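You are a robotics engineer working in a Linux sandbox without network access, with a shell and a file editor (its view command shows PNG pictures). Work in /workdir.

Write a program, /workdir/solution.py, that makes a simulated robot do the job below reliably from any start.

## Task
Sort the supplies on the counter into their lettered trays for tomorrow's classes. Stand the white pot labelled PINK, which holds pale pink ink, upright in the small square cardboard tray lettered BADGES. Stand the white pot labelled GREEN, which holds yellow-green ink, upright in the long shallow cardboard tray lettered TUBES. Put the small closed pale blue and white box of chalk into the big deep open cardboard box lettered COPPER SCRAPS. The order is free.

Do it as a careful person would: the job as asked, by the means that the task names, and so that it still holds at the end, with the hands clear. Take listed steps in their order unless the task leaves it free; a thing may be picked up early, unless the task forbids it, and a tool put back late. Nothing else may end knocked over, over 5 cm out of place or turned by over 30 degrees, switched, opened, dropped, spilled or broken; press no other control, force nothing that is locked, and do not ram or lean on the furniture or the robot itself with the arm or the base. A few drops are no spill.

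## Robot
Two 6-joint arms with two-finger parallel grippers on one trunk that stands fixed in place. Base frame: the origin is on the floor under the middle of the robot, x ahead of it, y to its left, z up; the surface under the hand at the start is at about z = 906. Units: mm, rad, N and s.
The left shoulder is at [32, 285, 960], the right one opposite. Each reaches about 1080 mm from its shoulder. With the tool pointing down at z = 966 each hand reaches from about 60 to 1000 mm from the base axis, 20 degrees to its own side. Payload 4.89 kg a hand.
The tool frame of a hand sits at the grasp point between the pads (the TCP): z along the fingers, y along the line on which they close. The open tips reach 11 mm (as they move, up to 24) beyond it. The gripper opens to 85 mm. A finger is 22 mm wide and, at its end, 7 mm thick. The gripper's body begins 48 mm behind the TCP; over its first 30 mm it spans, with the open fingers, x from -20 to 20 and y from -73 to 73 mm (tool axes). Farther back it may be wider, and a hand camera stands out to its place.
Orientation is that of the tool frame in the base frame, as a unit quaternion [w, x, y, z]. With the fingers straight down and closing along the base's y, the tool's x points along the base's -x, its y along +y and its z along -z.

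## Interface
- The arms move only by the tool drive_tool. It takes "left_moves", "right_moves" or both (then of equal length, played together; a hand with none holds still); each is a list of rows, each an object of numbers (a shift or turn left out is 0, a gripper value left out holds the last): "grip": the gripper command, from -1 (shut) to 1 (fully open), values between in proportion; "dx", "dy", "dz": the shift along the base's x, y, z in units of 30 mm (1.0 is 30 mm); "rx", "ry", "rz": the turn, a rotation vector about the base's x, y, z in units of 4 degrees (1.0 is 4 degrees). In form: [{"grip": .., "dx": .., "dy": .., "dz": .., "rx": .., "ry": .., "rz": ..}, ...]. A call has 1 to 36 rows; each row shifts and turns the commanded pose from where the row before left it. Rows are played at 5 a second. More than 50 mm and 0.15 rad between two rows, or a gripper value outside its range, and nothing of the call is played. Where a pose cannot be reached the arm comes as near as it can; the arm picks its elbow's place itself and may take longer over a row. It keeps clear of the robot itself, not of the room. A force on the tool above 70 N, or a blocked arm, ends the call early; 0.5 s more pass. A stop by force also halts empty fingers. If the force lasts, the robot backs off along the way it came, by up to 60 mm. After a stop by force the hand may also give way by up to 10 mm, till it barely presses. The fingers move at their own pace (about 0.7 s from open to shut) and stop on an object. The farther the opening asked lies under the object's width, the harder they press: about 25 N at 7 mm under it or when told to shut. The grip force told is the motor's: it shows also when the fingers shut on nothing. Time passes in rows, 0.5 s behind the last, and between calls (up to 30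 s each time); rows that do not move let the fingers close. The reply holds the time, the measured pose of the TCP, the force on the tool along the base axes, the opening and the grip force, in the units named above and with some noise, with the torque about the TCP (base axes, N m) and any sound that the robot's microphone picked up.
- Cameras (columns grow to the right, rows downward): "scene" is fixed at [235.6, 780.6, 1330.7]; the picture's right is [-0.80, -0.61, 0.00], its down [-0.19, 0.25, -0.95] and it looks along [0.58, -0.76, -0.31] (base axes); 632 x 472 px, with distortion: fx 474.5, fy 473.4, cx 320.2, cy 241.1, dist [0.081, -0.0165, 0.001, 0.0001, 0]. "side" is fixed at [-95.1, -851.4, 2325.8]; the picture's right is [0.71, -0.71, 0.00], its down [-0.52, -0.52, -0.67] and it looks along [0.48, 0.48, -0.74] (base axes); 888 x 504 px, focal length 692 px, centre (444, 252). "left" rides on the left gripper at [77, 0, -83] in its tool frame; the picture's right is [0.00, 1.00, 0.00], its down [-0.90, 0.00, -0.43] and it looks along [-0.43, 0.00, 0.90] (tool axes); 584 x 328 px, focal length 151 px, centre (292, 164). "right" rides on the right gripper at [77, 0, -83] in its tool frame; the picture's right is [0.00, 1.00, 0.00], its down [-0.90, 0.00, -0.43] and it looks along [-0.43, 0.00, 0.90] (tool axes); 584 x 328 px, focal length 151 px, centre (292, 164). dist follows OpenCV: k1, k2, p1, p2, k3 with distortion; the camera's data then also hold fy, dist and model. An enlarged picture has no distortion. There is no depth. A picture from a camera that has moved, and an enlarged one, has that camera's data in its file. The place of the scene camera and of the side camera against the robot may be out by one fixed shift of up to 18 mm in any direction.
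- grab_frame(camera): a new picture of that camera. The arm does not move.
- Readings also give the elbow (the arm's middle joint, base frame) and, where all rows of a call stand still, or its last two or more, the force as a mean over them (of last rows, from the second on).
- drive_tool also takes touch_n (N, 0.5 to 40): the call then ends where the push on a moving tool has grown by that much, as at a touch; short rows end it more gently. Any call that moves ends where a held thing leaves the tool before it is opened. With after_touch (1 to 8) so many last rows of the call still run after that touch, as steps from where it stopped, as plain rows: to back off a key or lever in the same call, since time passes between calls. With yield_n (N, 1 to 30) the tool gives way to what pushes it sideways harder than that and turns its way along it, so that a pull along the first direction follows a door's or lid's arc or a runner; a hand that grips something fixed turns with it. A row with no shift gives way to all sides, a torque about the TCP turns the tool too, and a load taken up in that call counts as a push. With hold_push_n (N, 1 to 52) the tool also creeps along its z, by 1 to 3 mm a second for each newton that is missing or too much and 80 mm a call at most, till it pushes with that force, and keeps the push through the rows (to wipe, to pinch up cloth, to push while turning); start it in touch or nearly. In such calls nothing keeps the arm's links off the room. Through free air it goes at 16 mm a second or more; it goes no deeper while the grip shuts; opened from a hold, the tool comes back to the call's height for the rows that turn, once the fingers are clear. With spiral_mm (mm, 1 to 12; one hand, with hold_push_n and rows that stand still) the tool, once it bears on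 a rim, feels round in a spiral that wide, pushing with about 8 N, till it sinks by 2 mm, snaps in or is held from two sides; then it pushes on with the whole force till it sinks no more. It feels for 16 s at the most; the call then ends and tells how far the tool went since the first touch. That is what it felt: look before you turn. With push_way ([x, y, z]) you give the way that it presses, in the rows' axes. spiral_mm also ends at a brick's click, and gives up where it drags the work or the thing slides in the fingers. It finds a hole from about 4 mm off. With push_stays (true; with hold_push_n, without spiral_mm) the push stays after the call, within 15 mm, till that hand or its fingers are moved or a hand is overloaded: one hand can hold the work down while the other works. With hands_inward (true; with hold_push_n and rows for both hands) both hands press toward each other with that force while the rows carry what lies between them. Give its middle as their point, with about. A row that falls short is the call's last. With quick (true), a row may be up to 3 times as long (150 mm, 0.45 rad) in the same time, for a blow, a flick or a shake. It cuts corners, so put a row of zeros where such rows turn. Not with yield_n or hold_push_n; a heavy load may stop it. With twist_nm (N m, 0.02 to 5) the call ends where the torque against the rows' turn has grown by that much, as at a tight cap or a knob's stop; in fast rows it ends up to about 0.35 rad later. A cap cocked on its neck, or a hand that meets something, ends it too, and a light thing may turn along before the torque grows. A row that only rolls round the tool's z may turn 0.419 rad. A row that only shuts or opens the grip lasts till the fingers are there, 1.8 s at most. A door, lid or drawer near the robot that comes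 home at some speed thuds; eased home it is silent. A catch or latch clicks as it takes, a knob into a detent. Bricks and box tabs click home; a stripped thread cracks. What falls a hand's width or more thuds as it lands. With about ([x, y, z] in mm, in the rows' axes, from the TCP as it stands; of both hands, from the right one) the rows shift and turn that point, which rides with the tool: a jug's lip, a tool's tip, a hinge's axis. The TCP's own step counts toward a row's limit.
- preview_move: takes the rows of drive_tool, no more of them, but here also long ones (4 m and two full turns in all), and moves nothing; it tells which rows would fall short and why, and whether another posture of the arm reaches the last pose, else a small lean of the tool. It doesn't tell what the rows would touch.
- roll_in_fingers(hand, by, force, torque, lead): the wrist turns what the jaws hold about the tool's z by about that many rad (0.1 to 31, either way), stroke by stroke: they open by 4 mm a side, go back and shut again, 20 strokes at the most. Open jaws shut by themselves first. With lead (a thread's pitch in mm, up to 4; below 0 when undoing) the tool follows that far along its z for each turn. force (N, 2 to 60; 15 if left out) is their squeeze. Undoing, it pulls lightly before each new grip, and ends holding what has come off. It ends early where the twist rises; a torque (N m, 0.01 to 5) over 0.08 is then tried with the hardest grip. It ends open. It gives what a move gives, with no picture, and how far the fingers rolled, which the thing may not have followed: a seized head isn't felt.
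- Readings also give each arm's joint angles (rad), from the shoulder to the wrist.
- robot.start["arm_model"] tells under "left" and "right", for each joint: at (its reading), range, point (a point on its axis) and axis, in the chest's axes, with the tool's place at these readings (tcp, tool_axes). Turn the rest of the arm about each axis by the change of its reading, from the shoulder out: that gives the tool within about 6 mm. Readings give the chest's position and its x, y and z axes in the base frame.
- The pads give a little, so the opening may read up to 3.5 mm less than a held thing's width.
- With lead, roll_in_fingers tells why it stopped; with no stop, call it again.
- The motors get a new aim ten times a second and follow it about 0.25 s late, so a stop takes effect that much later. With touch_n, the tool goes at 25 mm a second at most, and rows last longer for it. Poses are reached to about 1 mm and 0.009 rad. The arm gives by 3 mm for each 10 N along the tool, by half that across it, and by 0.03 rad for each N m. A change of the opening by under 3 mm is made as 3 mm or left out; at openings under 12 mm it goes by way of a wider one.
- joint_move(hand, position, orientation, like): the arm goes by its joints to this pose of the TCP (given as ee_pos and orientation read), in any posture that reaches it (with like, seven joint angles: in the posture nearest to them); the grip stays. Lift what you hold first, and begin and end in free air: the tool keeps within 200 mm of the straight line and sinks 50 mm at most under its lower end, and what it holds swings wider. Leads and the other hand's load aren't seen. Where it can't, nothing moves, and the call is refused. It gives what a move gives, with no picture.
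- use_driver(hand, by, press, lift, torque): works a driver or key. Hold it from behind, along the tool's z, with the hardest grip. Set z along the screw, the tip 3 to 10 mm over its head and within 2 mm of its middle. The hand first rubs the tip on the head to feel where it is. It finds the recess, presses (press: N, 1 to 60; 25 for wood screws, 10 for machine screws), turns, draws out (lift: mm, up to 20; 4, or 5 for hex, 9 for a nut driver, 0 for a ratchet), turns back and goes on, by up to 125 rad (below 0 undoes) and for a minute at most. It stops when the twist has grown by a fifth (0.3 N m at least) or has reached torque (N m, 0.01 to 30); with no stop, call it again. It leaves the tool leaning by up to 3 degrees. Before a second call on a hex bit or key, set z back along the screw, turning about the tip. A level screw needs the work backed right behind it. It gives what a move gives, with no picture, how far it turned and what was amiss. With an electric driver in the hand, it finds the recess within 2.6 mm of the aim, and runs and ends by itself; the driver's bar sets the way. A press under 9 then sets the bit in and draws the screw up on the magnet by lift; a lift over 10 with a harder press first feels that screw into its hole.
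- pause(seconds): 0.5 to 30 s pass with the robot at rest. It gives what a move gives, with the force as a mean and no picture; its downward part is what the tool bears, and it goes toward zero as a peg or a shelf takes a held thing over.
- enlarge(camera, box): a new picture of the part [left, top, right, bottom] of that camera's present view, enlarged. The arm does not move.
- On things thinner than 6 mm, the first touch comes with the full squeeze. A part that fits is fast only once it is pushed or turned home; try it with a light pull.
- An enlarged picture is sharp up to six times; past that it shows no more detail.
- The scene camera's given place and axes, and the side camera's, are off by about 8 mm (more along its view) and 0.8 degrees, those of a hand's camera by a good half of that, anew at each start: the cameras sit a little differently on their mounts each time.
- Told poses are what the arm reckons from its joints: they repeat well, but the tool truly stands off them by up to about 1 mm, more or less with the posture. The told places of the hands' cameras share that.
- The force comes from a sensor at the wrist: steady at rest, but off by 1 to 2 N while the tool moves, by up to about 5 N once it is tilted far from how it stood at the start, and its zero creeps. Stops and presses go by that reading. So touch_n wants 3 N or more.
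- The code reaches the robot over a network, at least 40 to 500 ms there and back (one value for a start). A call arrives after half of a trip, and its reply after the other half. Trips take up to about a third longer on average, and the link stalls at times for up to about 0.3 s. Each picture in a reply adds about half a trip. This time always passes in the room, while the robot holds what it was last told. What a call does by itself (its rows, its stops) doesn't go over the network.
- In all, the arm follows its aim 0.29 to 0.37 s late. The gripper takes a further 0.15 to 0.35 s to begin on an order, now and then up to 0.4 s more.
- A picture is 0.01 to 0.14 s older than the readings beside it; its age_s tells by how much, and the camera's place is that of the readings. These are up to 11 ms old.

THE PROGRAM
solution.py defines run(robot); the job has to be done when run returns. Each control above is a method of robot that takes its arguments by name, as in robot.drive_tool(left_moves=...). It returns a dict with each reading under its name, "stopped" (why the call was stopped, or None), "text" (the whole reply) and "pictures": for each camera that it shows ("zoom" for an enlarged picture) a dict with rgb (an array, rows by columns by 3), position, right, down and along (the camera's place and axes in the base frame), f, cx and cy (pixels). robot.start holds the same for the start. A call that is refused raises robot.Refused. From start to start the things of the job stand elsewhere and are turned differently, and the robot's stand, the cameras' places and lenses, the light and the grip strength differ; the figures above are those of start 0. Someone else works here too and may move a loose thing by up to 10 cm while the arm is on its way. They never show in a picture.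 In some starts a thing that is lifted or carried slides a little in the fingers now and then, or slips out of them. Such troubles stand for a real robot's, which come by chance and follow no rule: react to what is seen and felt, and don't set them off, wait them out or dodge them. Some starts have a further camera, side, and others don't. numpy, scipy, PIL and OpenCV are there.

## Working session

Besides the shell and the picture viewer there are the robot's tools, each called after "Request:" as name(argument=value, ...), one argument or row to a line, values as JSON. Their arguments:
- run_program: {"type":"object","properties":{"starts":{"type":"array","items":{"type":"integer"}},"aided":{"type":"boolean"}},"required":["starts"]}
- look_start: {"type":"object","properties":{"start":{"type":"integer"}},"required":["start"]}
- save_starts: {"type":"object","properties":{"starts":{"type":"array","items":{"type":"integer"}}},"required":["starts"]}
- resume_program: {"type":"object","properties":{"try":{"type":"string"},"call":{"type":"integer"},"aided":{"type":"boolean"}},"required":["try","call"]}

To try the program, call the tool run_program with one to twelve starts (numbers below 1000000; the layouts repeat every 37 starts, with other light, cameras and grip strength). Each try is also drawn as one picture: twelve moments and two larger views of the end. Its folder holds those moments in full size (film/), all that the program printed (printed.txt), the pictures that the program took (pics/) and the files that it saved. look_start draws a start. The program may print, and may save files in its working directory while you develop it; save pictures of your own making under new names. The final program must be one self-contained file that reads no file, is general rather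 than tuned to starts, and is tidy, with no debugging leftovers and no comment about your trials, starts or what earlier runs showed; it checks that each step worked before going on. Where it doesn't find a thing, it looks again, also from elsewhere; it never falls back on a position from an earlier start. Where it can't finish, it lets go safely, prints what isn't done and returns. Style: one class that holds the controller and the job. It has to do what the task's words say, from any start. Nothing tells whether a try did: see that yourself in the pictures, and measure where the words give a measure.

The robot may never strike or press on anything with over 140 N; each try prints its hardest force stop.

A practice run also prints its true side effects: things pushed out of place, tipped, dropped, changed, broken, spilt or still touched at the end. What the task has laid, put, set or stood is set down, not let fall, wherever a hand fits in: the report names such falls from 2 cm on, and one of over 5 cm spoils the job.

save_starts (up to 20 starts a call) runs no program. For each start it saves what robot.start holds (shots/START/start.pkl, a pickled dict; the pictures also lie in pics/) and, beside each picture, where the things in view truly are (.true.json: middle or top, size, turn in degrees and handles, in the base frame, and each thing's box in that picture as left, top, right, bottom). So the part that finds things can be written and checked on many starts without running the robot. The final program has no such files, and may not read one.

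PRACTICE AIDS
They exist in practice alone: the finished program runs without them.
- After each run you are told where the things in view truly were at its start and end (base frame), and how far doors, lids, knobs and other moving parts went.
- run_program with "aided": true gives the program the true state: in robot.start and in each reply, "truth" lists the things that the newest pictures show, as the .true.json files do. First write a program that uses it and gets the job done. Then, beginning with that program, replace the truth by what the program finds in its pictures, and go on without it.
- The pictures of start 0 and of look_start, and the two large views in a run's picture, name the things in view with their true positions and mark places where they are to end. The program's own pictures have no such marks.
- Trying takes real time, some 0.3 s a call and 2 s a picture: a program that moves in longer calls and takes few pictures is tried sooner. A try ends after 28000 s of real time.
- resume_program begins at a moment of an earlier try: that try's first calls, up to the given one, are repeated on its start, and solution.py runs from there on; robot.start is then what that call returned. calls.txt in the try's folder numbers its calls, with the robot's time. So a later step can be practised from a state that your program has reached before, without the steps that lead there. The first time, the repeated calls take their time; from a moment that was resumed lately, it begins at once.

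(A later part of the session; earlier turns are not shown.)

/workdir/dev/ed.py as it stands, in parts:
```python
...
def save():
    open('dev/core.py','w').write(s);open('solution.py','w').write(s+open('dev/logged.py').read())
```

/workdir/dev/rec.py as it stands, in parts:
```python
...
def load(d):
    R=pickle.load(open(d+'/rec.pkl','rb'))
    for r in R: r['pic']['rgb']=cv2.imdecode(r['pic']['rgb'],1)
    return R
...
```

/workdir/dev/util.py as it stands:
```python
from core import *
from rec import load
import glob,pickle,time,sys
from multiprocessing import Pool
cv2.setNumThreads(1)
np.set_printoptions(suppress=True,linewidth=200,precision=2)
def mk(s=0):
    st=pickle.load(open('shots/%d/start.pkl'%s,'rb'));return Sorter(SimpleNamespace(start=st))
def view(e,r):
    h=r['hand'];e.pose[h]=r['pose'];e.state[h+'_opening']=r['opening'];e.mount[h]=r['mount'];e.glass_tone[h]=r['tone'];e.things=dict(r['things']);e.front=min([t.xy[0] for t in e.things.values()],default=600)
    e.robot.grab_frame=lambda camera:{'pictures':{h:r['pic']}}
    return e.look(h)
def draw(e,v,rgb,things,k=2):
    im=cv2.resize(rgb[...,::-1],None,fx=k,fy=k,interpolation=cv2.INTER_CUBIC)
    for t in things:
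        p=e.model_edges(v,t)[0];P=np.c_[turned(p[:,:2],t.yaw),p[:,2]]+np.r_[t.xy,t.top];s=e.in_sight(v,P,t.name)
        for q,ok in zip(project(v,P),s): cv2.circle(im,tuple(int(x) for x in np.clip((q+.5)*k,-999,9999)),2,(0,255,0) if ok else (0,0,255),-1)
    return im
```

Request:
run_program(
  starts=[210,211,212,213,214,215,216,217,218,219,220,221],
)

```text
start 210: the program ran to its end; ended at 233 s after 114 calls; force stops 0; side effects: none; picture: runs/021_start210/film.png
truly, at the start (base frame, mm): mixing pot middle [666.0, 28.0, 946.0], turned 35.0 degrees; badge box top [923.0, 115.0, 910.0], turned -133.0 degrees; mixing pot middle [773.0, -340.0, 946.0], turned 135.0 degrees; tube box top [1030.0, -221.0, 910.0], turned 174.0 degrees; chalk box middle [648.0, 194.0, 943.0], turned -15.0 degrees; small cardboard box top [950.0, 370.0, 910.0], turned 180.0 degrees; pigment jar middle [705.0, 311.0, 953.0], turned 180.0 degrees; copper plate middle [927.0, 346.0, 914.0], turned 128.0 degrees; badge box middle [923.0, 115.0, 926.0], turned -133.0 degrees; copper plate middle [935.0, 355.0, 912.0], turned 106.0 degrees; small cardboard box middle [950.0, 370.0, 968.0], turned 180.0 degrees; copper plate middle [947.0, 399.0, 911.0], turned 125.0 degrees; newsprint pad middle [763.0, 371.0, 731.0], turned -82.0 degrees
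truly, at the end (base frame, mm): mixing pot middle [923.0, 116.0, 950.0], turned 38.0 degrees; badge box top [923.0, 115.0, 910.0], turned -133.0 degrees; mixing pot middle [975.0, -212.0, 950.0], turned 149.0 degrees; tube box top [1030.0, -221.0, 910.0], turned 174.0 degrees; chalk box middle [957.0, 371.0, 952.0], turned 38.0 degrees; small cardboard box top [950.0, 370.0, 910.0], turned 180.0 degrees; pigment jar middle [705.0, 311.0, 953.0], turned 180.0 degrees
truly, parts that move: eleventh small brayer roller turns from 0 (shut) to 360 (open) degrees: -0 at the start, -0 to -0 on the way, -0 at the end
Done: both pots and the chalk box are in their trays.

start 211: the program ran to its end; ended at 192 s after 91 calls; force stops 0; side effects: none; picture: runs/021_start211/film.png
truly, at the start (base frame, mm): mixing pot middle [719.0, -43.0, 946.0], turned 180.0 degrees; badge box top [954.0, 12.0, 910.0], turned -175.0 degrees; mixing pot middle [843.0, -213.0, 946.0], turned 162.0 degrees; tube box top [1074.0, -249.0, 910.0], turned 3.0 degrees; chalk box middle [768.0, 112.0, 943.0], turned 38.0 degrees; pigment jar middle [755.0, 261.0, 953.0], turned 180.0 degrees
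truly, at the end (base frame, mm): mixing pot middle [954.0, 11.0, 950.0], turned -176.0 degrees; badge box top [954.0, 12.0, 910.0], turned -175.0 degrees; mixing pot middle [1019.0, -256.0, 950.0], turned 169.0 degrees; tube box top [1074.0, -249.0, 910.0], turned 3.0 degrees; chalk box middle [1006.0, 315.0, 952.0], turned 28.0 degrees; pigment jar middle [755.0, 261.0, 953.0], turned 180.0 degrees
Done: both pots and the chalk box are in their trays.

start 212: the program ran to its end; ended at 326 s after 151 calls; force stops 0; side effects: none; picture: runs/021_start212/film.png
truly, at the start (base frame, mm): mixing pot middle [742.0, -85.0, 946.0], turned -7.0 degrees; badge box top [989.0, 52.0, 910.0], turned -127.0 degrees; mixing pot middle [711.0, -424.0, 946.0], turned 139.0 degrees; tube box top [1026.0, -227.0, 910.0], turned -171.0 degrees; chalk box middle [793.0, 52.0, 943.0], turned -129.0 degrees; small cardboard box top [950.0, 320.0, 910.0], turned 180.0 degrees; pigment jar middle [705.0, 261.0, 953.0], turned 180.0 degrees
truly, at the end (base frame, mm): mixing pot middle [987.0, 53.0, 950.0], turned -36.0 degrees; badge box top [989.0, 52.0, 910.0], turned -127.0 degrees; mixing pot middle [973.0, -238.0, 950.0], turned 160.0 degrees; tube box top [1026.0, -227.0, 910.0], turned -171.0 degrees; chalk box middle [952.0, 320.0, 952.0], turned -152.0 degrees; small cardboard box top [950.0, 320.0, 910.0], turned 180.0 degrees; pigment jar middle [705.0, 261.0, 953.0], turned 180.0 degrees
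Done: both pots and the chalk box are in their trays.

start 213: the program ran to its end; ended at 345 s after 156 calls; force stops 0; side effects: none; picture: runs/021_start213/film.png
truly, at the start (base frame, mm): mixing pot middle [800.0, -78.0, 946.0], turned -174.0 degrees; badge box top [1021.0, 59.0, 910.0], turned -102.0 degrees; mixing pot middle [736.0, -421.0, 946.0], turned -102.0 degrees; tube box top [1029.0, -252.0, 910.0], turned -126.0 degrees; chalk box middle [693.0, 62.0, 943.0], turned 95.0 degrees; small cardboard box top [950.0, 320.0, 910.0], turned 180.0 degrees; pigment jar middle [705.0, 261.0, 953.0], turned 180.0 degrees; copper plate middle [926.0, 296.0, 914.0], turned 128.0 degrees; small cardboard box middle [950.0, 320.0, 968.0], turned 180.0 degrees; copper plate middle [935.0, 305.0, 912.0], turned 106.0 degrees
truly, at the end (base frame, mm): mixing pot middle [1020.0, 57.0, 950.0], turned 165.0 degrees; badge box top [1021.0, 59.0, 910.0], turned -102.0 degrees; mixing pot middle [1016.0, -278.0, 950.0], turned -106.0 degrees; tube box top [1029.0, -252.0, 910.0], turned -126.0 degrees; chalk box middle [954.0, 318.0, 952.0], turned 158.0 degrees; small cardboard box top [950.0, 320.0, 910.0], turned 180.0 degrees; pigment jar middle [705.0, 261.0, 953.0], turned 180.0 degrees
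truly, parts that move: eleventh small brayer roller turns from 0 (shut) to 360 (open) degrees: -0 at the start, -0 to -0 on the way, -0 at the end
Done: both pots and the chalk box are in their trays.

start 214: the program ran to its end; ended at 567 s after 254 calls; force stops 0; side effects: mix pot2 was dropped, not set down; mixing pot was let fall 5 cm into its place; picture: runs/021_start214/film.png
truly, at the start (base frame, mm): mixing pot middle [821.0, -201.0, 946.0], turned 157.0 degrees; badge box top [795.0, -15.0, 910.0], turned 8.0 degrees; mixing pot middle [789.0, -400.0, 946.0], turned -171.0 degrees; tube box top [1013.0, -300.0, 910.0], turned 90.0 degrees; chalk box middle [992.0, 119.0, 943.0], turned -72.0 degrees; small cardboard box top [1000.0, 370.0, 910.0], turned 180.0 degrees; pigment jar middle [755.0, 311.0, 953.0], turned 180.0 degrees; badge box middle [795.0, -15.0, 926.0], turned 8.0 degrees
truly, at the end (base frame, mm): mixing pot middle [858.0, -4.0, 966.0], turned -175.0 degrees; badge box top [823.0, 18.0, 910.0], turned 15.0 degrees; mixing pot middle [1008.0, -299.0, 950.0], turned -166.0 degrees; tube box top [1013.0, -300.0, 910.0], turned 90.0 degrees; chalk box middle [975.0, 365.0, 952.0], turned -14.0 degrees; small cardboard box top [1000.0, 370.0, 910.0], turned 180.0 degrees; pigment jar middle [755.0, 311.0, 953.0], turned 180.0 degrees; small cardboard box middle [1000.0, 370.0, 968.0], turned 180.0 degrees; copper plate middle [976.0, 346.0, 914.0], turned 128.0 degrees; copper plate middle [985.0, 355.0, 912.0], turned 106.0 degrees; small brayer middle [916.0, 619.0, 1357.0], turned 90.0 degrees; copper plate middle [997.0, 399.0, 911.0], turned 125.0 degrees; badge box middle [823.0, 18.0, 926.0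], turned 15.0 degrees
Not done: the PINK pot was not seen standing in the BADGES tray.

start 215: the program ran to its end; ended at 189 s after 97 calls; force stops 0; side effects: none; picture: runs/021_start215/film.png
truly, at the start (base frame, mm): mixing pot middle [791.0, -71.0, 946.0], turned 4.0 degrees; badge box top [1010.0, 6.0, 910.0], turned -159.0 degrees; mixing pot middle [794.0, -429.0, 946.0], turned -72.0 degrees; tube box top [1077.0, -299.0, 910.0], turned 5.0 degrees; chalk box middle [653.0, 17.0, 943.0], turned -89.0 degrees; small cardboard box top [950.0, 320.0, 910.0], turned 180.0 degrees; pigment jar middle [705.0, 261.0, 953.0], turned 180.0 degrees; copper plate middle [926.0, 296.0, 914.0], turned 128.0 degrees; small cardboard box middle [950.0, 320.0, 968.0], turned 180.0 degrees; copper plate middle [935.0, 305.0, 912.0], turned 106.0 degrees; copper plate middle [947.0, 349.0, 911.0], turned 125.0 degrees
truly, at the end (base frame, mm): mixing pot middle [1010.0, 6.0, 950.0], turned 18.0 degrees; badge box top [1010.0, 6.0, 910.0], turned -159.0 degrees; mixing pot middle [1019.0, -305.0, 950.0], turned -49.0 degrees; tube box top [1077.0, -299.0, 910.0], turned 5.0 degrees; chalk box middle [952.0, 319.0, 952.0], turned -23.0 degrees; small cardboard box top [950.0, 320.0, 910.0], turned 180.0 degrees; pigment jar middle [705.0, 261.0, 953.0], turned 180.0 degrees
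Done: both pots and the chalk box are in their trays.

start 216: the program ran to its end; ended at 203 s after 96 calls; force stops 0; side effects: none; picture: runs/021_start216/film.png
truly, at the start (base frame, mm): mixing pot middle [757.0, -71.0, 946.0], turned 76.0 degrees; badge box top [932.0, 58.0, 910.0], turned -140.0 degrees; mixing pot middle [795.0, -446.0, 946.0], turned -82.0 degrees; tube box top [1052.0, -357.0, 910.0], turned 33.0 degrees; chalk box middle [726.0, 87.0, 943.0], turned 126.0 degrees; small cardboard box top [950.0, 320.0, 910.0], turned 180.0 degrees; pigment jar middle [705.0, 261.0, 953.0], turned -180.0 degrees
truly, at the end (base frame, mm): mixing pot middle [935.0, 60.0, 950.0], turned 79.0 degrees; badge box top [932.0, 58.0, 910.0], turned -140.0 degrees; mixing pot middle [1009.0, -390.0, 950.0], turned -76.0 degrees; tube box top [1052.0, -357.0, 910.0], turned 33.0 degrees; chalk box middle [960.0, 319.0, 952.0], turned 157.0 degrees; pigment jar middle [705.0, 261.0, 953.0], turned -180.0 degrees
Done: both pots and the chalk box are in their trays.

start 217: the program ran to its end; ended at 198 s after 99 calls; force stops 0; side effects: none; picture: runs/021_start217/film.png
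truly, at the start (base frame, mm): mixing pot middle [797.0, -112.0, 946.0], turned -153.0 degrees; badge box top [980.0, 89.0, 910.0], turned 169.0 degrees; mixing pot middle [803.0, -384.0, 946.0], turned -77.0 degrees; tube box top [998.0, -248.0, 910.0], turned 103.0 degrees; chalk box middle [670.0, 138.0, 943.0], turned -176.0 degrees; pigment jar middle [705.0, 311.0, 953.0], turned -180.0 degrees; copper plate middle [926.0, 347.0, 914.0], turned 128.0 degrees
truly, at the end (base frame, mm): mixing pot middle [980.0, 87.0, 950.0], turned -142.0 degrees; badge box top [980.0, 89.0, 910.0], turned 169.0 degrees; mixing pot middle [998.0, -250.0, 950.0], turned -64.0 degrees; tube box top [998.0, -248.0, 910.0], turned 103.0 degrees; chalk box middle [955.0, 365.0, 952.0], turned -152.0 degrees; pigment jar middle [705.0, 311.0, 953.0], turned -180.0 degrees
Done: both pots and the chalk box are in their trays.

start 218: the program ran to its end; ended at 234 s after 111 calls; force stops 0; side effects: none; picture: runs/021_start218/film.png
truly, at the start (base frame, mm): mixing pot middle [797.0, -70.0, 946.0], turned -104.0 degrees; badge box top [891.0, 132.0, 910.0], turned -2.0 degrees; mixing pot middle [793.0, -363.0, 946.0], turned -18.0 degrees; tube box top [999.0, -234.0, 910.0], turned 80.0 degrees; chalk box middle [707.0, 93.0, 943.0], turned 25.0 degrees; small cardboard box top [950.0, 370.0, 910.0], turned 180.0 degrees; pigment jar middle [705.0, 311.0, 953.0], turned -180.0 degrees; badge box middle [891.0, 132.0, 926.0], turned -2.0 degrees
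truly, at the end (base frame, mm): mixing pot middle [892.0, 131.0, 950.0], turned -99.0 degrees; badge box top [891.0, 132.0, 910.0], turned -2.0 degrees; mixing pot middle [988.0, -293.0, 950.0], turned -7.0 degrees; tube box top [999.0, -234.0, 910.0], turned 80.0 degrees; chalk box middle [955.0, 371.0, 952.0], turned 28.0 degrees; small cardboard box top [950.0, 370.0, 910.0], turned 180.0 degrees; pigment jar middle [705.0, 311.0, 953.0], turned -180.0 degrees; badge box middle [891.0, 132.0, 926.0], turned -2.0 degrees
truly, parts that move: eleventh small brayer roller turns from 0 (shut) to 360 (open) degrees: -0 at the start, -0 to -0 on the way, -0 at the end
Done: both pots and the chalk box are in their trays.

start 219: the program ran to its end; ended at 338 s after 146 calls; force stops 0; side effects: none; picture: runs/021_start219/film.png
truly, at the start (base frame, mm): mixing pot middle [662.0, -56.0, 946.0], turned 22.0 degrees; badge box top [1038.0, 49.0, 910.0], turned -150.0 degrees; mixing pot middle [757.0, -444.0, 946.0], turned 136.0 degrees; tube box top [1017.0, -323.0, 910.0], turned -49.0 degrees; chalk box middle [661.0, 78.0, 943.0], turned 3.0 degrees; small cardboard box top [950.0, 320.0, 910.0], turned 180.0 degrees; pigment jar middle [705.0, 261.0, 953.0], turned 180.0 degrees
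truly, at the end (base frame, mm): mixing pot middle [1037.0, 44.0, 950.0], turned 26.0 degrees; badge box top [1038.0, 49.0, 910.0], turned -150.0 degrees; mixing pot middle [983.0, -285.0, 950.0], turned 147.0 degrees; tube box top [1017.0, -323.0, 910.0], turned -49.0 degrees; chalk box middle [954.0, 316.0, 952.0], turned 28.0 degrees; small cardboard box top [950.0, 320.0, 910.0], turned 180.0 degrees; pigment jar middle [705.0, 261.0, 953.0], turned 180.0 degrees
truly, parts that move: eleventh small brayer roller turns from 0 (shut) to 360 (open) degrees: -0 at the start, -0 to -0 on the way, -0 at the end
Done: both pots and the chalk box are in their trays.

start 220: the program ran to its end; ended at 232 s after 116 calls; force stops 0; side effects: none; picture: runs/021_start220/film.png
truly, at the start (base frame, mm): mixing pot middle [749.0, -91.0, 946.0], turned 16.0 degrees; badge box top [855.0, 82.0, 910.0], turned 94.0 degrees; mixing pot middle [811.0, -321.0, 946.0], turned 110.0 degrees; tube box top [1058.0, -250.0, 910.0], turned 115.0 degrees; chalk box middle [659.0, 111.0, 943.0], turned 15.0 degrees; small cardboard box top [950.0, 320.0, 910.0], turned 180.0 degrees; pigment jar middle [705.0, 261.0, 953.0], turned 180.0 degrees
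truly, at the end (base frame, mm): mixing pot middle [854.0, 77.0, 950.0], turned 37.0 degrees; badge box top [855.0, 82.0, 910.0], turned 94.0 degrees; mixing pot middle [1034.0, -205.0, 950.0], turned 113.0 degrees; tube box top [1058.0, -250.0, 910.0], turned 115.0 degrees; chalk box middle [953.0, 313.0, 952.0], turned 29.0 degrees; small cardboard box top [950.0, 320.0, 910.0], turned 180.0 degrees; pigment jar middle [705.0, 261.0, 953.0], turned 180.0 degrees; badge box middle [855.0, 82.0, 926.0], turned 94.0 degrees
Done: both pots and the chalk box are in their trays.

start 221: the program ran to its end; ended at 200 s after 99 calls; force stops 0; side effects: none; picture: runs/021_start221/film.png
truly, at the start (base frame, mm): mixing pot middle [684.0, -56.0, 946.0], turned 18.0 degrees; badge box top [892.0, 87.0, 910.0], turned 51.0 degrees; mixing pot middle [690.0, -239.0, 946.0], turned -133.0 degrees; tube box top [927.0, -205.0, 910.0], turned 108.0 degrees; chalk box middle [694.0, 177.0, 943.0], turned 34.0 degrees; pigment jar middle [705.0, 311.0, 953.0], turned 180.0 degrees; copper plate middle [927.0, 346.0, 914.0], turned 128.0 degrees; small cardboard box middle [950.0, 370.0, 968.0], turned 180.0 degrees; newsprint pad middle [763.0, 371.0, 731.0], turned -82.0 degrees; copper plate middle [947.0, 399.0, 911.0], turned 125.0 degrees; badge box middle [892.0, 87.0, 926.0], turned 51.0 degrees
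truly, at the end (base frame, mm): mixing pot middle [890.0, 82.0, 950.0], turned 23.0 degrees; badge box top [892.0, 87.0, 910.0], turned 51.0 degrees; mixing pot middle [932.0, -211.0, 950.0], turned -138.0 degrees; tube box top [927.0, -206.0, 910.0], turned 108.0 degrees; chalk box middle [950.0, 368.0, 952.0], turned 28.0 degrees; pigment jar middle [705.0, 311.0, 953.0], turned 180.0 degrees; badge box middle [892.0, 87.0, 926.0], turned 51.0 degrees
Done: both pots and the chalk box are in their trays.
```

View /workdir/runs/021_start214/film.png

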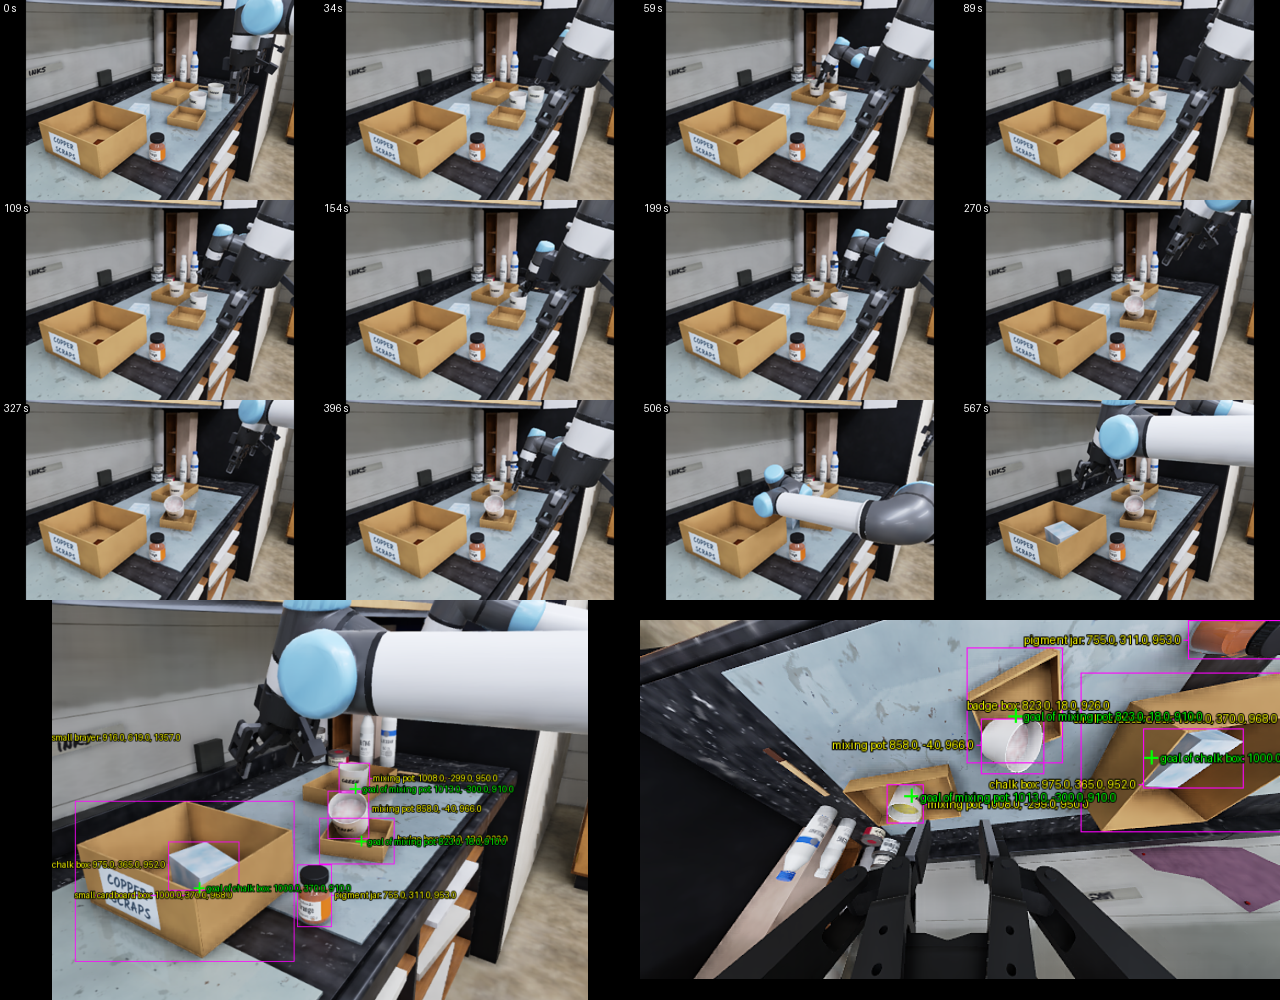

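```bash
cd /workdir && ls runs/021_start214 runs/021_start214/pics | head -150 | tr '\n' ' '; echo; head -c 1500 runs/021_start214/calls.txt; cat dev/logged.py
```

```text
runs/021_start214: calls.txt film film.png pics printed.txt solution.py  runs/021_start214/pics: 000_left.json 000_left.png 000_right.json 000_right.png 000_scene.json 000_scene.png 000_side.json 000_side.png 002_zoom.json 002_zoom.png 003_zoom.json 003_zoom.png 006_zoom.json 006_zoom.png 007_zoom.json 007_zoom.png 009_left.json 009_left.png 010_right.json 010_right.png 011_left.json 011_left.png 012_zoom.json 012_zoom.png 013_right.json 013_right.png 014_zoom.json 014_zoom.png 020_right.json 020_right.png 022_right.json 022_right.png 024_right.json 024_right.png 028_right.json 028_right.png 032_right.json 032_right.png 034_right.json 034_right.png 037_right.json 037_right.png 039_right.json 039_right.png 040_right.json 040_right.png 049_left.json 049_left.png 050_zoom.json 050_zoom.png 051_right.json 051_right.png 052_zoom.json 052_zoom.png 058_right.json 058_right.png 060_right.json 060_right.png 064_right.json 064_right.png 067_right.json 067_right.png 074_left.json 074_left.png 075_zoom.json 075_zoom.png 076_right.json 076_right.png 077_zoom.json 077_zoom.png 083_right.json 083_right.png 085_right.json 085_right.png 088_right.json 088_right.png 092_right.json 092_right.png 098_left.json 098_left.png 099_zoom.json 099_zoom.png 100_right.json 100_right.png 101_zoom.json 101_zoom.png 106_right.json 106_right.png 108_right.json 108_right.png 112_right.json 112_right.png 115_right.json 115_right.png 121_left.json 121_left.png 122_zoom.json 122_zoom.png 123_right.json 123_right.png 124_zoom.json 124_zoom.png 129_right.json 129_right.png 131_right.json 131_right.png 135_right.json 135_right.png 138_right.json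 138_right.png 140_right.json 140_right.png 146_left.json 146_left.png 147_zoom.json 147_zoom.png 148_right.json 148_right.png 149_zoom.json 149_zoom.png 151_left.json 151_left.png 152_zoom.json 152_zoom.png 153_right.json 153_right.png 154_zoom.json 154_zoom.png 157_left.json 157_left.png 158_zoom.json 158_zoom.png 159_right.json 159_right.png 160_zoom.json 160_zoom.png 165_right.json 165_right.png 167_left.json 167_left.png 168_zoom.json 
1 2.1 s drive_tool
2 2.2 s enlarge
3 2.6 s enlarge
4 5.2 s drive_tool
5 5.2 s enlarge
6 5.5 s enlarge
7 7.3 s drive_tool
8 7.9 s grab_frame
9 8.5 s grab_frame
10 8.7 s grab_frame
11 8.8 s enlarge
12 9.0 s grab_frame
13 9.2 s enlarge
14 25.3 s drive_tool
15 27.2 s drive_tool
16 34.4 s drive_tool
17 34.5 s grab_frame
18 36.5 s drive_tool
19 36.6 s grab_frame
20 38.6 s drive_tool
21 38.7 s grab_frame
22 40.2 s drive_tool
23 43.7 s drive_tool
24 43.8 s grab_frame
25 45.9 s drive_tool
26 47.4 s drive_tool
27 47.5 s grab_frame
28 49.9 s drive_tool
29 50.0 s grab_frame
30 52.2 s drive_tool
31 52.3 s grab_frame
32 54.5 s drive_tool
33 54.6 s grab_frame
34 54.8 s grab_frame
35 58.9 s drive_tool
36 61.3 s drive_tool
37 63.2 s drive_tool
38 65.0 s drive_tool
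39 71.9 s drive_tool
40 72.0 s grab_frame
41 72.2 s enlarge
42 72.3 s grab_frame
43 72.5 s enlarge
44 88.8 s drive_tool
45 90.1 s drive_tool
46 96.8 s drive_tool
47 97.0 s grab_frame
48 98.4 s drive_tool
49 98.5 s grab_frame
50 100.0 s drive_tool
51 103.6 s drive_tool
52 103.7 s grab_frame
53 105.7 s drive_tool
54 107.3 s drive_tool
55 107.3 s grab_frame
56 109.3 s drive_tool
57 111.3 s drive_tool
58 113.0 s drive_tool
59 119.6 s drive_tool
60 119.7 s grab_frame
61 119.9 s enlarge
62 120.1 s grab_frame
63 120.2 s enlarge
64 136.7 s drive_tool
65 138.1 s drive_tool
66 144.8 s drive_tool
67 144.9 s grab_frame
68 146.4 s drive_tool
69 146.5 s grab_frame
70 148.0 s drive_tool
71 151.5 s drive_tool
72 151.6 s grab_frame
73 153.7 s drive_

import pickle,contextlib,time,traceback
class Tap:
    def __init__(t,robot,s): t.r=robot;t.s=s;t.start=robot.start;t.Refused=robot.Refused
    def __getattr__(t,k): return getattr(t.r,k)
    def pic(t,r,camera,box):
        s=t.s;s.truth(r);p=dict(list(r['pictures'].values())[0]);p['rgb']=cv2.imencode('.png',p['rgb'])[1]
        tag=[f.name for f in traceback.extract_stack() if f.name not in('look','pic','enlarge','grab_frame','<listcomp>')][-1]
        s.rec.append(dict(tag=tag+' '+s.cur,hand=camera,box=box,pic=p,pose=s.pose[camera].copy(),opening=s.state[camera+'_opening'],truth=dict(s.T),things=dict(s.things),mount=s.mount[camera].copy(),tone=s.glass_tone.get(camera,0)))
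        if tag!='calibrate' and not box: print('  pic',len(s.rec)-1,tag,camera,end='\n'*(tag!='look_at_load'))
        return r
    def enlarge(t,camera,box): return t.pic(t.r.enlarge(camera=camera,box=box),camera,box)
    def grab_frame(t,camera): return t.pic(t.r.grab_frame(camera=camera),camera,None)
class Logged(Sorter):
    def __init__(s,robot):
        s.rec=[];s.T={};s.quiet=True;s.cur=''
        super().__init__(Tap(robot,s));s.quiet=False
    def truth(s,reply):
        for t in reply.get('truth') or []:
            n={'badge box':BADGES,'tube box':TUBES,'small cardboard box':SCRAPS}.get(t['name'],t['name'])
            c=np.array(t.get('centre',t.get('top')))
            if n=='mixing pot':
                P=[u for u in reply['truth'] if u['name']=='mixing pot']
                n=POTS[P.index(t)] if len(P)==2 else min(POTS,key=lambda k:np.linalg.norm(s.T[k].xy-c[:2]))
            if n in SIZES:
                new=SimpleNamespace(name=n,xy=c[:2],yaw=np.radians(t['yaw']),size=SIZES[n],top=t['foot_top_z'][1] if 'centre' in t else 906.+SIZES[n][2],tilt=t.get('tilt',0),z=c[2])
                old=s.T.get(n)
                if old and (np.linalg.norm(old.xy-new.xy)>2 or abs(old.top-new.top)>1.5):
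                    h=min(HANDS,key=lambda h:np.linalg.norm(s.pose[h][:3]-c))
                    print('      ~',n,c,t['yaw'],'tilt',new.tilt,'rel',np.r_[turned(c[:2]-s.pose[h][:2],-s.pose[h][3]),c[2]-s.pose[h][2]].round(0))
                s.T[n]=new
    def read(s,r):
        old=dict(s.pose);o=s.state
        super().read(r)
        for h in HANDS:
            if not s.quiet and (np.abs(old[h]-s.pose[h]).max()>0.6 or abs(o[h+'_opening']-r[h+'_opening'])>1):
                print(r['time'],h[0],s.pose[h][:3].round(0),s.pose[h][3:].round(2),'F',r[h+'_ft_force'],'o',r[h+'_opening'],r[h+'_grasp_force'])
        x=[('touch' if 'as much as was asked' in l else l[:200]) for l in r['text'].split('\n') if not l.startswith(('left_','right_','time','chest','left joints','right joints'))]
        if x: print('   !!',x)
        s.truth(r)
    def err(s,f):
        t=s.T.get(f.name)
        return '' if not t else 'err %s %.1f'%((f.xy-t.xy).round(1),0 if f.name in ROUND else np.degrees(wrapped(f.yaw-t.yaw,np.pi/(1+(f.name==BADGES)))))
    def find(s,views,name,**k):
        f=super().find(views,name,**k)
        if f.seen: print('    find',len(views),name,f.xy.round(0),'%.0f h%d score %.2f seen %.2f'%(np.degrees(f.yaw),f.size[2],f.score,f.seen),s.err(f))
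        return f
    def confirm(s,views,guess,expected=False):
        f=super().confirm(views,guess,expected)
        if traceback.extract_stack(limit=2)[0].name=='keep_track' and f.seen and f.score<.5: print('    track',f.name,'score %.2f seen %.2f'%(f.score,f.seen),s.err(f))
        return f
    def look_at_load(s,plan):
        v=super().look_at_load(plan);f=s.things[plan.item.name];t=s.T.get(f.name)
        print('    load',f.name,'sag %.1f'%s.sag,'true %.1f'%(f.top+s.sag-t.z-t.size[2]/2) if t else '','score %.2f'%f.score,s.err(f));return v
    def put_down(s,plan): print('PUT DOWN');super().put_down(plan)
    def plan(s,item,*a):
        p=super().plan(item,*a)
        print('  plan',item.name,p and (p.hand,p.hold.offset.round(0),p.grasp[3:5].round(2),p.place[:4].round(1),round(p.cost)))
        return p
    def transfer(s,plan):
        s.cur=plan.item.name;print('TRANSFER',s.cur);super().transfer(plan)
    def slide(s,plan):
        s.cur=plan.item.name;print('TRANSFER',s.cur);print('PUT SLIDE',plan.hand,plan.start,plan.stroke[:2],plan.cost);super().slide(plan)
    def calibrate(s):
        super().calibrate();print('mount',{h:m.round(3) for h,m in s.mount.items()},s.glass_tone)
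def run(robot):
    with open('log.txt','w') as f, contextlib.redirect_stdout(f):
        np.set_printoptions(suppress=True,linewidth=200,precision=3)
        s=Logged(robot)
        try: s.work()
        finally: pickle.dump(s.rec,open('rec.pkl','wb'))
    print(s.tries,open('log.txt').read().split('\n')[-2])
```

```bash
cd /workdir && cp dev/core.py dev/core_v2.py && cat dev/ed.py && python3 - <<'EOF'
import sys;sys.path.insert(0,'dev')
from ed import *
save()
EOF
wc -l solution.py; ls dev runs | head -200 | tr '\n' ' '
```

```text
s=open('dev/core.py').read()
def cut(a,b,new):
    global s
    i=s.index(a);j=s.index(b,i);s=s[:i]+new+s[j:]
def rep(a,b):
    global s
    assert s.count(a)==1,(s.count(a),a)
    s=s.replace(a,b)
def save():
    open('dev/core.py','w').write(s);open('solution.py','w').write(s+open('dev/logged.py').read())
941 solution.py
dev: aided.py anom.py ba.pkl ba.py bad.py brief.sh caltest.py chalkgrip.py col.py core.py core_v14.py core_v2.py crush.py det.pkl detstat.py dettest.py ed.py fing.py heldtest.py hood.py logged.py m1.png m2.png m3.png margin.pkl margin.py mkresume.py mont.py old opensag.py percep.py plantest.out plantest.py probe.py rec.py sagtest.py seentest.py show.py summ.py t1.py t29.py t29b.py t29c.py tri.py util.py  runs: 002_start4 003_start3 004_start0 004_start1 004_start10 004_start13 004_start14 004_start18 004_start2 004_start5 004_start8 004_start9 005_start4 005_start6 005_start7 006_start11 006_start12 006_start15 006_start16 006_start17 006_start19 006_start37 006_start38 006_start39 006_start40 007_start39 008_start38 009_start17 009_start18 009_start19 009_start39 010_start41 010_start42 010_start43 010_start44 010_start45 010_start46 010_start47 010_start48 010_start49 010_start50 010_start51 010_start52 011_start53 011_start54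 011_start55 011_start56 011_start74 011_start75 011_start76 011_start77 011_start78 011_start79 011_start80 011_start81 012_start82 012_start83 012_start84 012_start85 012_start86 012_start87 012_start88 012_start89 012_start90 012_start91 012_start92 012_start93 013_start111 013_start112 013_start113 013_start114 013_start115 013_start20 013_start21 013_start22 013_start23 013_start24 014_start25 014_start26 014_start27 014_start28 014_start29 014_start30 014_start31 014_start32 014_start33 014_start34 014_start35 014_start36 015_start29 015_start31 016_start113 016_start114 016_start115 016_start31 016_start78 016_start85 016_start87 016_start88 017_start29 019_start103 019_start140 019_start29 019_start66 020_start103 020_start140 020_start177 020_start29 020_start31 020_start87 021_start210 021_start211 021_start212 021_start213 021_start214 021_start215 021_start216 021_start217 021_start218 021_start219 021_start220 021_start221 
```

Request:
run_program(
  starts=[214,212,213,219],
  aided=true,
)

```text
start 214: the program ran to its end; ended at 296 s after 133 calls; force stops 0; side effects: none; picture: runs/022_start214/film.png
truly, at the start (base frame, mm): mixing pot middle [821.0, -201.0, 946.0], turned 157.0 degrees; badge box top [795.0, -15.0, 910.0], turned 8.0 degrees; mixing pot middle [789.0, -400.0, 946.0], turned -171.0 degrees; tube box top [1013.0, -300.0, 910.0], turned 90.0 degrees; chalk box middle [992.0, 119.0, 943.0], turned -72.0 degrees; small cardboard box top [1000.0, 370.0, 910.0], turned 180.0 degrees; pigment jar middle [755.0, 311.0, 953.0], turned 180.0 degrees; badge box middle [795.0, -15.0, 926.0], turned 8.0 degrees
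truly, at the end (base frame, mm): mixing pot middle [793.0, -15.0, 950.0], turned 177.0 degrees; badge box top [795.0, -15.0, 910.0], turned 8.0 degrees; mixing pot middle [1012.0, -300.0, 950.0], turned -158.0 degrees; tube box top [1013.0, -300.0, 910.0], turned 90.0 degrees; chalk box middle [975.0, 365.0, 952.0], turned -14.0 degrees; small cardboard box top [1000.0, 370.0, 910.0], turned 180.0 degrees; pigment jar middle [755.0, 311.0, 953.0], turned 180.0 degrees; badge box middle [795.0, -15.0, 926.0], turned 8.0 degrees
{'PINK pot': 1, 'GREEN pot': 2, 'chalk box': 2} Done: both pots and the chalk box are in their trays.

start 212: the program ran to its end; ended at 202 s after 104 calls; force stops 0; side effects: none; picture: runs/022_start212/film.png
truly, at the start (base frame, mm): mixing pot middle [742.0, -85.0, 946.0], turned -7.0 degrees; badge box top [989.0, 52.0, 910.0], turned -127.0 degrees; mixing pot middle [711.0, -424.0, 946.0], turned 139.0 degrees; tube box top [1026.0, -227.0, 910.0], turned -171.0 degrees; chalk box middle [793.0, 52.0, 943.0], turned -129.0 degrees; small cardboard box top [950.0, 320.0, 910.0], turned 180.0 degrees; pigment jar middle [705.0, 261.0, 953.0], turned 180.0 degrees
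truly, at the end (base frame, mm): mixing pot middle [991.0, 53.0, 950.0], turned -13.0 degrees; badge box top [989.0, 52.0, 910.0], turned -127.0 degrees; mixing pot middle [972.0, -234.0, 950.0], turned 168.0 degrees; tube box top [1026.0, -227.0, 910.0], turned -171.0 degrees; chalk box middle [952.0, 320.0, 952.0], turned -152.0 degrees; small cardboard box top [950.0, 320.0, 910.0], turned 180.0 degrees; pigment jar middle [705.0, 261.0, 953.0], turned 180.0 degrees
{'PINK pot': 1, 'GREEN pot': 1, 'chalk box': 1} Done: both pots and the chalk box are in their trays.

start 213: the program ran to its end; ended at 252 s after 120 calls; force stops 0; side effects: none; picture: runs/022_start213/film.png
truly, at the start (base frame, mm): mixing pot middle [800.0, -78.0, 946.0], turned -174.0 degrees; badge box top [1021.0, 59.0, 910.0], turned -102.0 degrees; mixing pot middle [736.0, -421.0, 946.0], turned -102.0 degrees; tube box top [1029.0, -252.0, 910.0], turned -126.0 degrees; chalk box middle [693.0, 62.0, 943.0], turned 95.0 degrees; small cardboard box top [950.0, 320.0, 910.0], turned 180.0 degrees; pigment jar middle [705.0, 261.0, 953.0], turned 180.0 degrees; copper plate middle [926.0, 296.0, 914.0], turned 128.0 degrees; small cardboard box middle [950.0, 320.0, 968.0], turned 180.0 degrees; copper plate middle [935.0, 305.0, 912.0], turned 106.0 degrees
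truly, at the end (base frame, mm): mixing pot middle [1021.0, 57.0, 950.0], turned 173.0 degrees; badge box top [1021.0, 59.0, 910.0], turned -102.0 degrees; mixing pot middle [1016.0, -278.0, 950.0], turned -99.0 degrees; tube box top [1029.0, -252.0, 910.0], turned -126.0 degrees; chalk box middle [958.0, 316.0, 952.0], turned 157.0 degrees; small cardboard box top [950.0, 320.0, 910.0], turned 180.0 degrees; pigment jar middle [705.0, 261.0, 953.0], turned 180.0 degrees
truly, parts that move: eleventh small brayer roller turns from 0 (shut) to 360 (open) degrees: -0 at the start, -0 to -0 on the way, -0 at the end
{'PINK pot': 1, 'GREEN pot': 1, 'chalk box': 2} Done: both pots and the chalk box are in their trays.

start 219: the program ran to its end; ended at 341 s after 144 calls; force stops 0; side effects: none; picture: runs/022_start219/film.png
truly, at the start (base frame, mm): mixing pot middle [662.0, -56.0, 946.0], turned 22.0 degrees; badge box top [1038.0, 49.0, 910.0], turned -150.0 degrees; mixing pot middle [757.0, -444.0, 946.0], turned 136.0 degrees; tube box top [1017.0, -323.0, 910.0], turned -49.0 degrees; chalk box middle [661.0, 78.0, 943.0], turned 3.0 degrees; small cardboard box top [950.0, 320.0, 910.0], turned 180.0 degrees; pigment jar middle [705.0, 261.0, 953.0], turned 180.0 degrees
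truly, at the end (base frame, mm): mixing pot middle [1037.0, 44.0, 950.0], turned 23.0 degrees; badge box top [1038.0, 49.0, 910.0], turned -150.0 degrees; mixing pot middle [985.0, -284.0, 950.0], turned 148.0 degrees; tube box top [1017.0, -323.0, 910.0], turned -49.0 degrees; chalk box middle [951.0, 317.0, 952.0], turned 28.0 degrees; small cardboard box top [950.0, 320.0, 910.0], turned 180.0 degrees; pigment jar middle [705.0, 261.0, 953.0], turned 180.0 degrees
truly, parts that move: eleventh small brayer roller turns from 0 (shut) to 360 (open) degrees: -0 at the start, -0 to -0 on the way, -0 at the end
{'PINK pot': 1, 'GREEN pot': 1, 'chalk box': 3} Done: both pots and the chalk box are in their trays.
```

```bash
cd /workdir && python3 - <<'EOF'
import cv2,numpy as np,json
ids=[60,64,67,85,88,92,108,112,115,131,135,138,140,148]
ims=[]
for i in ids:
    im=cv2.imread(f'runs/021_start214/pics/{i:03d}_right.png')
    j=json.load(open(f'runs/021_start214/pics/{i:03d}_right.json'))
    print(i,j.get('position'),j.get('along'))
    im=im[40:328,130:454].copy()
    cv2.putText(im,str(i),(5,20),0,0.7,(0,0,255),2);ims.append(im)
while len(ims)%4: ims.append(ims[0]*0)
cv2.imwrite('dev/m4.png',np.vstack([np.hstack(ims[k:k+4]) for k in range(0,len(ims),4)]))
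EOF
sed -n 50,120p runs/021_start214/calls.txt | tr '\n' ';'
```

```text
60 [838.5, -263.8, 1145.3] [-0.0643, 0.1006, -0.9928]
64 [837.8, -263.0, 1090.5] [-0.0601, 0.0932, -0.9938]
67 [837.9, -262.5, 1112.5] [-0.0625, 0.0898, -0.994]
85 [829.0, -250.8, 1144.5] [-0.0667, 0.0964, -0.9931]
88 [828.9, -250.7, 1090.2] [-0.0621, 0.0887, -0.9941]
92 [828.9, -251.9, 1111.7] [-0.0598, 0.0969, -0.9935]
108 [867.7, -208.7, 1145.6] [-0.1096, -0.0008, -0.9939]
112 [868.3, -207.6, 1089.7] [-0.1169, -0.0056, -0.9931]
115 [868.6, -207.7, 1113.2] [-0.1192, -0.0017, -0.9929]
131 [870.4, -203.4, 1145.1] [-0.1106, -0.0008, -0.9938]
135 [871.6, -203.4, 1089.9] [-0.1218, 0.0016, -0.9925]
138 [871.9, -203.3, 1112.5] [-0.121, -0.0014, -0.9927]
140 [867.2, -141.6, 1165.9] [-0.1147, -0.0083, -0.9934]
148 [526.0, -271.3, 1300.5] [0.7781, 0.0009, -0.6282]
50 100.0 s drive_tool;51 103.6 s drive_tool;52 103.7 s grab_frame;53 105.7 s drive_tool;54 107.3 s drive_tool;55 107.3 s grab_frame;56 109.3 s drive_tool;57 111.3 s drive_tool;58 113.0 s drive_tool;59 119.6 s drive_tool;60 119.7 s grab_frame;61 119.9 s enlarge;62 120.1 s grab_frame;63 120.2 s enlarge;64 136.7 s drive_tool;65 138.1 s drive_tool;66 144.8 s drive_tool;67 144.9 s grab_frame;68 146.4 s drive_tool;69 146.5 s grab_frame;70 148.0 s drive_tool;71 151.5 s drive_tool;72 151.6 s grab_frame;73 153.7 s drive_tool;74 155.5 s drive_tool;75 155.6 s grab_frame;76 157.3 s drive_tool;77 159.0 s drive_tool;78 160.7 s drive_tool;79 167.5 s drive_tool;80 167.6 s grab_frame;81 167.7 s enlarge;82 167.9 s grab_frame;83 168.1 s enlarge;84 187.6 s drive_tool;85 188.9 s drive_tool;86 195.4 s drive_tool;87 195.5 s grab_frame;88 197.0 s drive_tool;89 197.2 s grab_frame;90 198.7 s drive_tool;91 202.2 s drive_tool;92 202.3 s grab_frame;93 204.1 s drive_tool;94 206.6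 s drive_tool;95 206.7 s grab_frame;96 208.0 s drive_tool;97 210.8 s drive_tool;98 212.5 s drive_tool;99 219.1 s drive_tool;100 219.2 s grab_frame;101 219.3 s enlarge;102 219.5 s grab_frame;103 219.7 s enlarge;104 237.4 s drive_tool;105 238.7 s drive_tool;106 245.3 s drive_tool;107 245.4 s grab_frame;108 246.9 s drive_tool;109 246.9 s grab_frame;110 248.4 s drive_tool;111 252.0 s drive_tool;112 252.1 s grab_frame;113 254.1 s drive_tool;114 255.6 s drive_tool;115 255.7 s grab_frame;116 258.0 s drive_tool;117 258.1 s grab_frame;118 260.2 s drive_tool;119 262.3 s drive_tool;120 264.1 s drive_tool;
```

View /workdir/dev/m4.png

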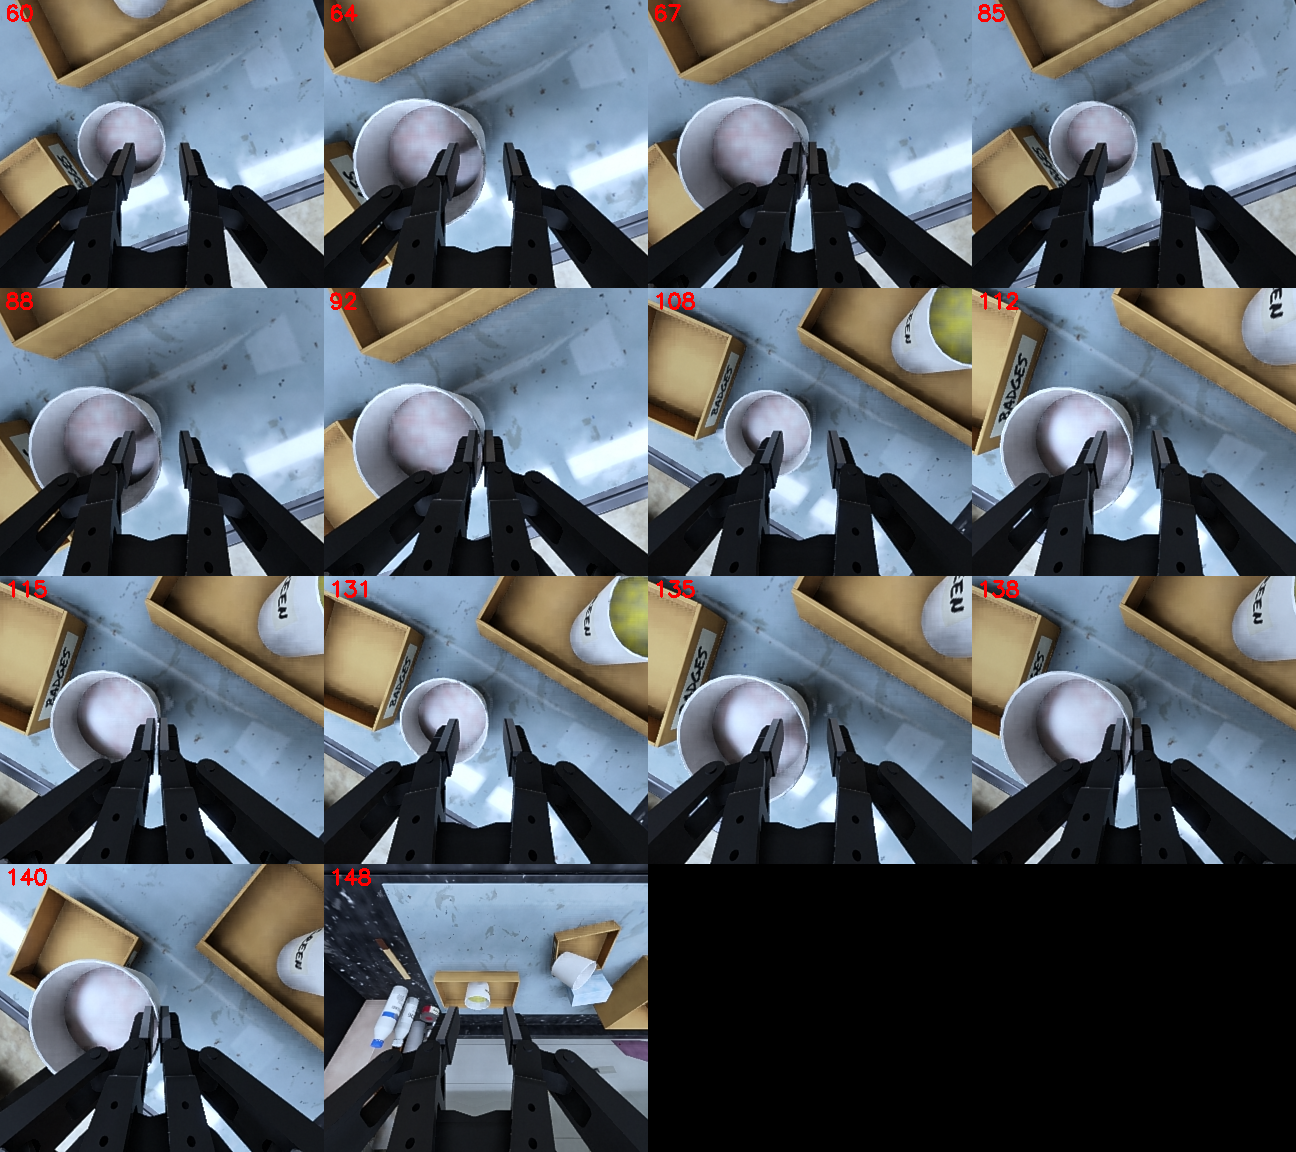

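```bash
cd /workdir && cat runs/021_start214/pics/067_right.json; echo; cat runs/021_start214/pics/003_zoom.json; echo; cat dev/sagtest.py; cat dev/anom.py; cat dev/rec.py
```

```text
{"position": [837.9, -262.5, 1112.5], "right": [-0.4222, -0.9048, -0.0551], "down": [-0.9043, 0.4162, 0.0944], "along": [-0.0625, 0.0898, -0.994], "f": 151.1, "cx": 292.0, "cy": 164.0, "age_s": 0.097}
{"position": [549.7, -270.8, 1338.4], "right": [0.0005, 1.0, 0.0], "down": [0.8827, -0.0005, 0.4699], "along": [0.4699, -0.0002, -0.8827], "f": 361.7, "cx": 292.0, "cy": 33.6, "age_s": 0.105}
from util import *
def one(d):
    R=load(d);e=mk();out=[]
    for k,r in enumerate(R):
        tag,_,n=r['tag'].partition(' ')
        if tag in('pick_up','deliver','look_at_load') and r['truth'][n].tilt<10:
            v=view(e,r);t=r['truth'][n];t=changed(t,top=t.z+t.size[2]/2+.3)
            for sag in(0,6,14,22):
                taken=changed(t,top=t.top+sag,xy=t.xy+np.random.normal(0,1.2,2));F=[]
                for s in (0,8,16,24):
                    f=changed(taken,top=taken.top-s);row=[]
                    for _ in range(1): f=e.confirm([v],f,True);row.append((taken.top-f.top,f.score,np.linalg.norm(f.xy-taken.xy)))
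                    F.append(row)
                out.append((n[:3],sag,np.array(F)))
    return out
if __name__=='__main__':
    with Pool(2) as p: O=sum(p.map(one,sorted(glob.glob('runs/00[569]_*'))),[])
    for pen in (15,30,60):
      for prior in (150,300,1000):
        row=[]
        for key in sorted({o[:2] for o in O}):
            a=np.array([F[np.argmax(F[:,0,1]-F[:,0,0]/prior-F[:,0,2]/pen),0,0]-s for n,s,F in O if (n,s)==key]);row.append('%s%d %.0f..%.0f'%(key[0][0],key[1],a.min(),a.max()))
        print(pen,prior,' '.join(row))
import sys,re,glob
for d in sorted(glob.glob('runs/'+sys.argv[1]+'*'),key=lambda d:int(d.split('start')[1])):
    out=[];cur='';t=''
    for l in open(d+'/log.txt'):
        l=l.strip()
        if re.match(r'\d+\.\d [lr] ',l): t=l.split()[0]
        if l.startswith('TRANSFER'): cur=l[9:]
        bad=l.startswith('PUT') or (l.startswith('!!') and l!="!! ['touch']") or 'None' in l or l.startswith('Not done')
        if l.startswith('~') and (not l.startswith('~ '+cur) or int(re.search(r'tilt (\d+)',l)[1])>5): bad=True
        m=re.search(r'load .* sag (\S+) (?:true (\S+))?',l)
        if m and (float(m[1])>10 or m[2] and abs(float(m[1])-float(m[2]))>7): bad=True
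        m=re.match(r'find 4 (.*?) \[.*score (\S+) seen \S+(?: err \[(.*)\])?',l)
        if m and (float(m[2])<(.42 if 'jar' in m[1] else .57) or m[3] and max(abs(float(x)) for x in m[3].split())>7): bad=True
        m=re.match(r'find 1 (.*?) \[.*score (\S+) seen \S+(?: err \[(.*)\])?',l)
        if m and (m[1]!=cur or float(m[2])<.75 or m[3] and max(abs(float(x)) for x in m[3].split())>3): bad=True
        if bad: out.append('   %s %s: %s'%(cur[:3],t,l[:130]))
    if out: print(d);print('\n'.join(out[:14]))
import pickle,cv2,numpy as np,glob
def load(d):
    R=pickle.load(open(d+'/rec.pkl','rb'))
    for r in R: r['pic']['rgb']=cv2.imdecode(r['pic']['rgb'],1)
    return R
if __name__=='__main__':
    import sys
    from mont import mont
    R=load(sys.argv[1]);R=[r for r in R if not r['tag'].startswith(('survey1','survey2'))]
    mont([r['pic']['rgb'][...,::-1] for r in R],'dev/m1.png',4,0.8,[r['tag']+' '+r['hand'] for r in R])
```

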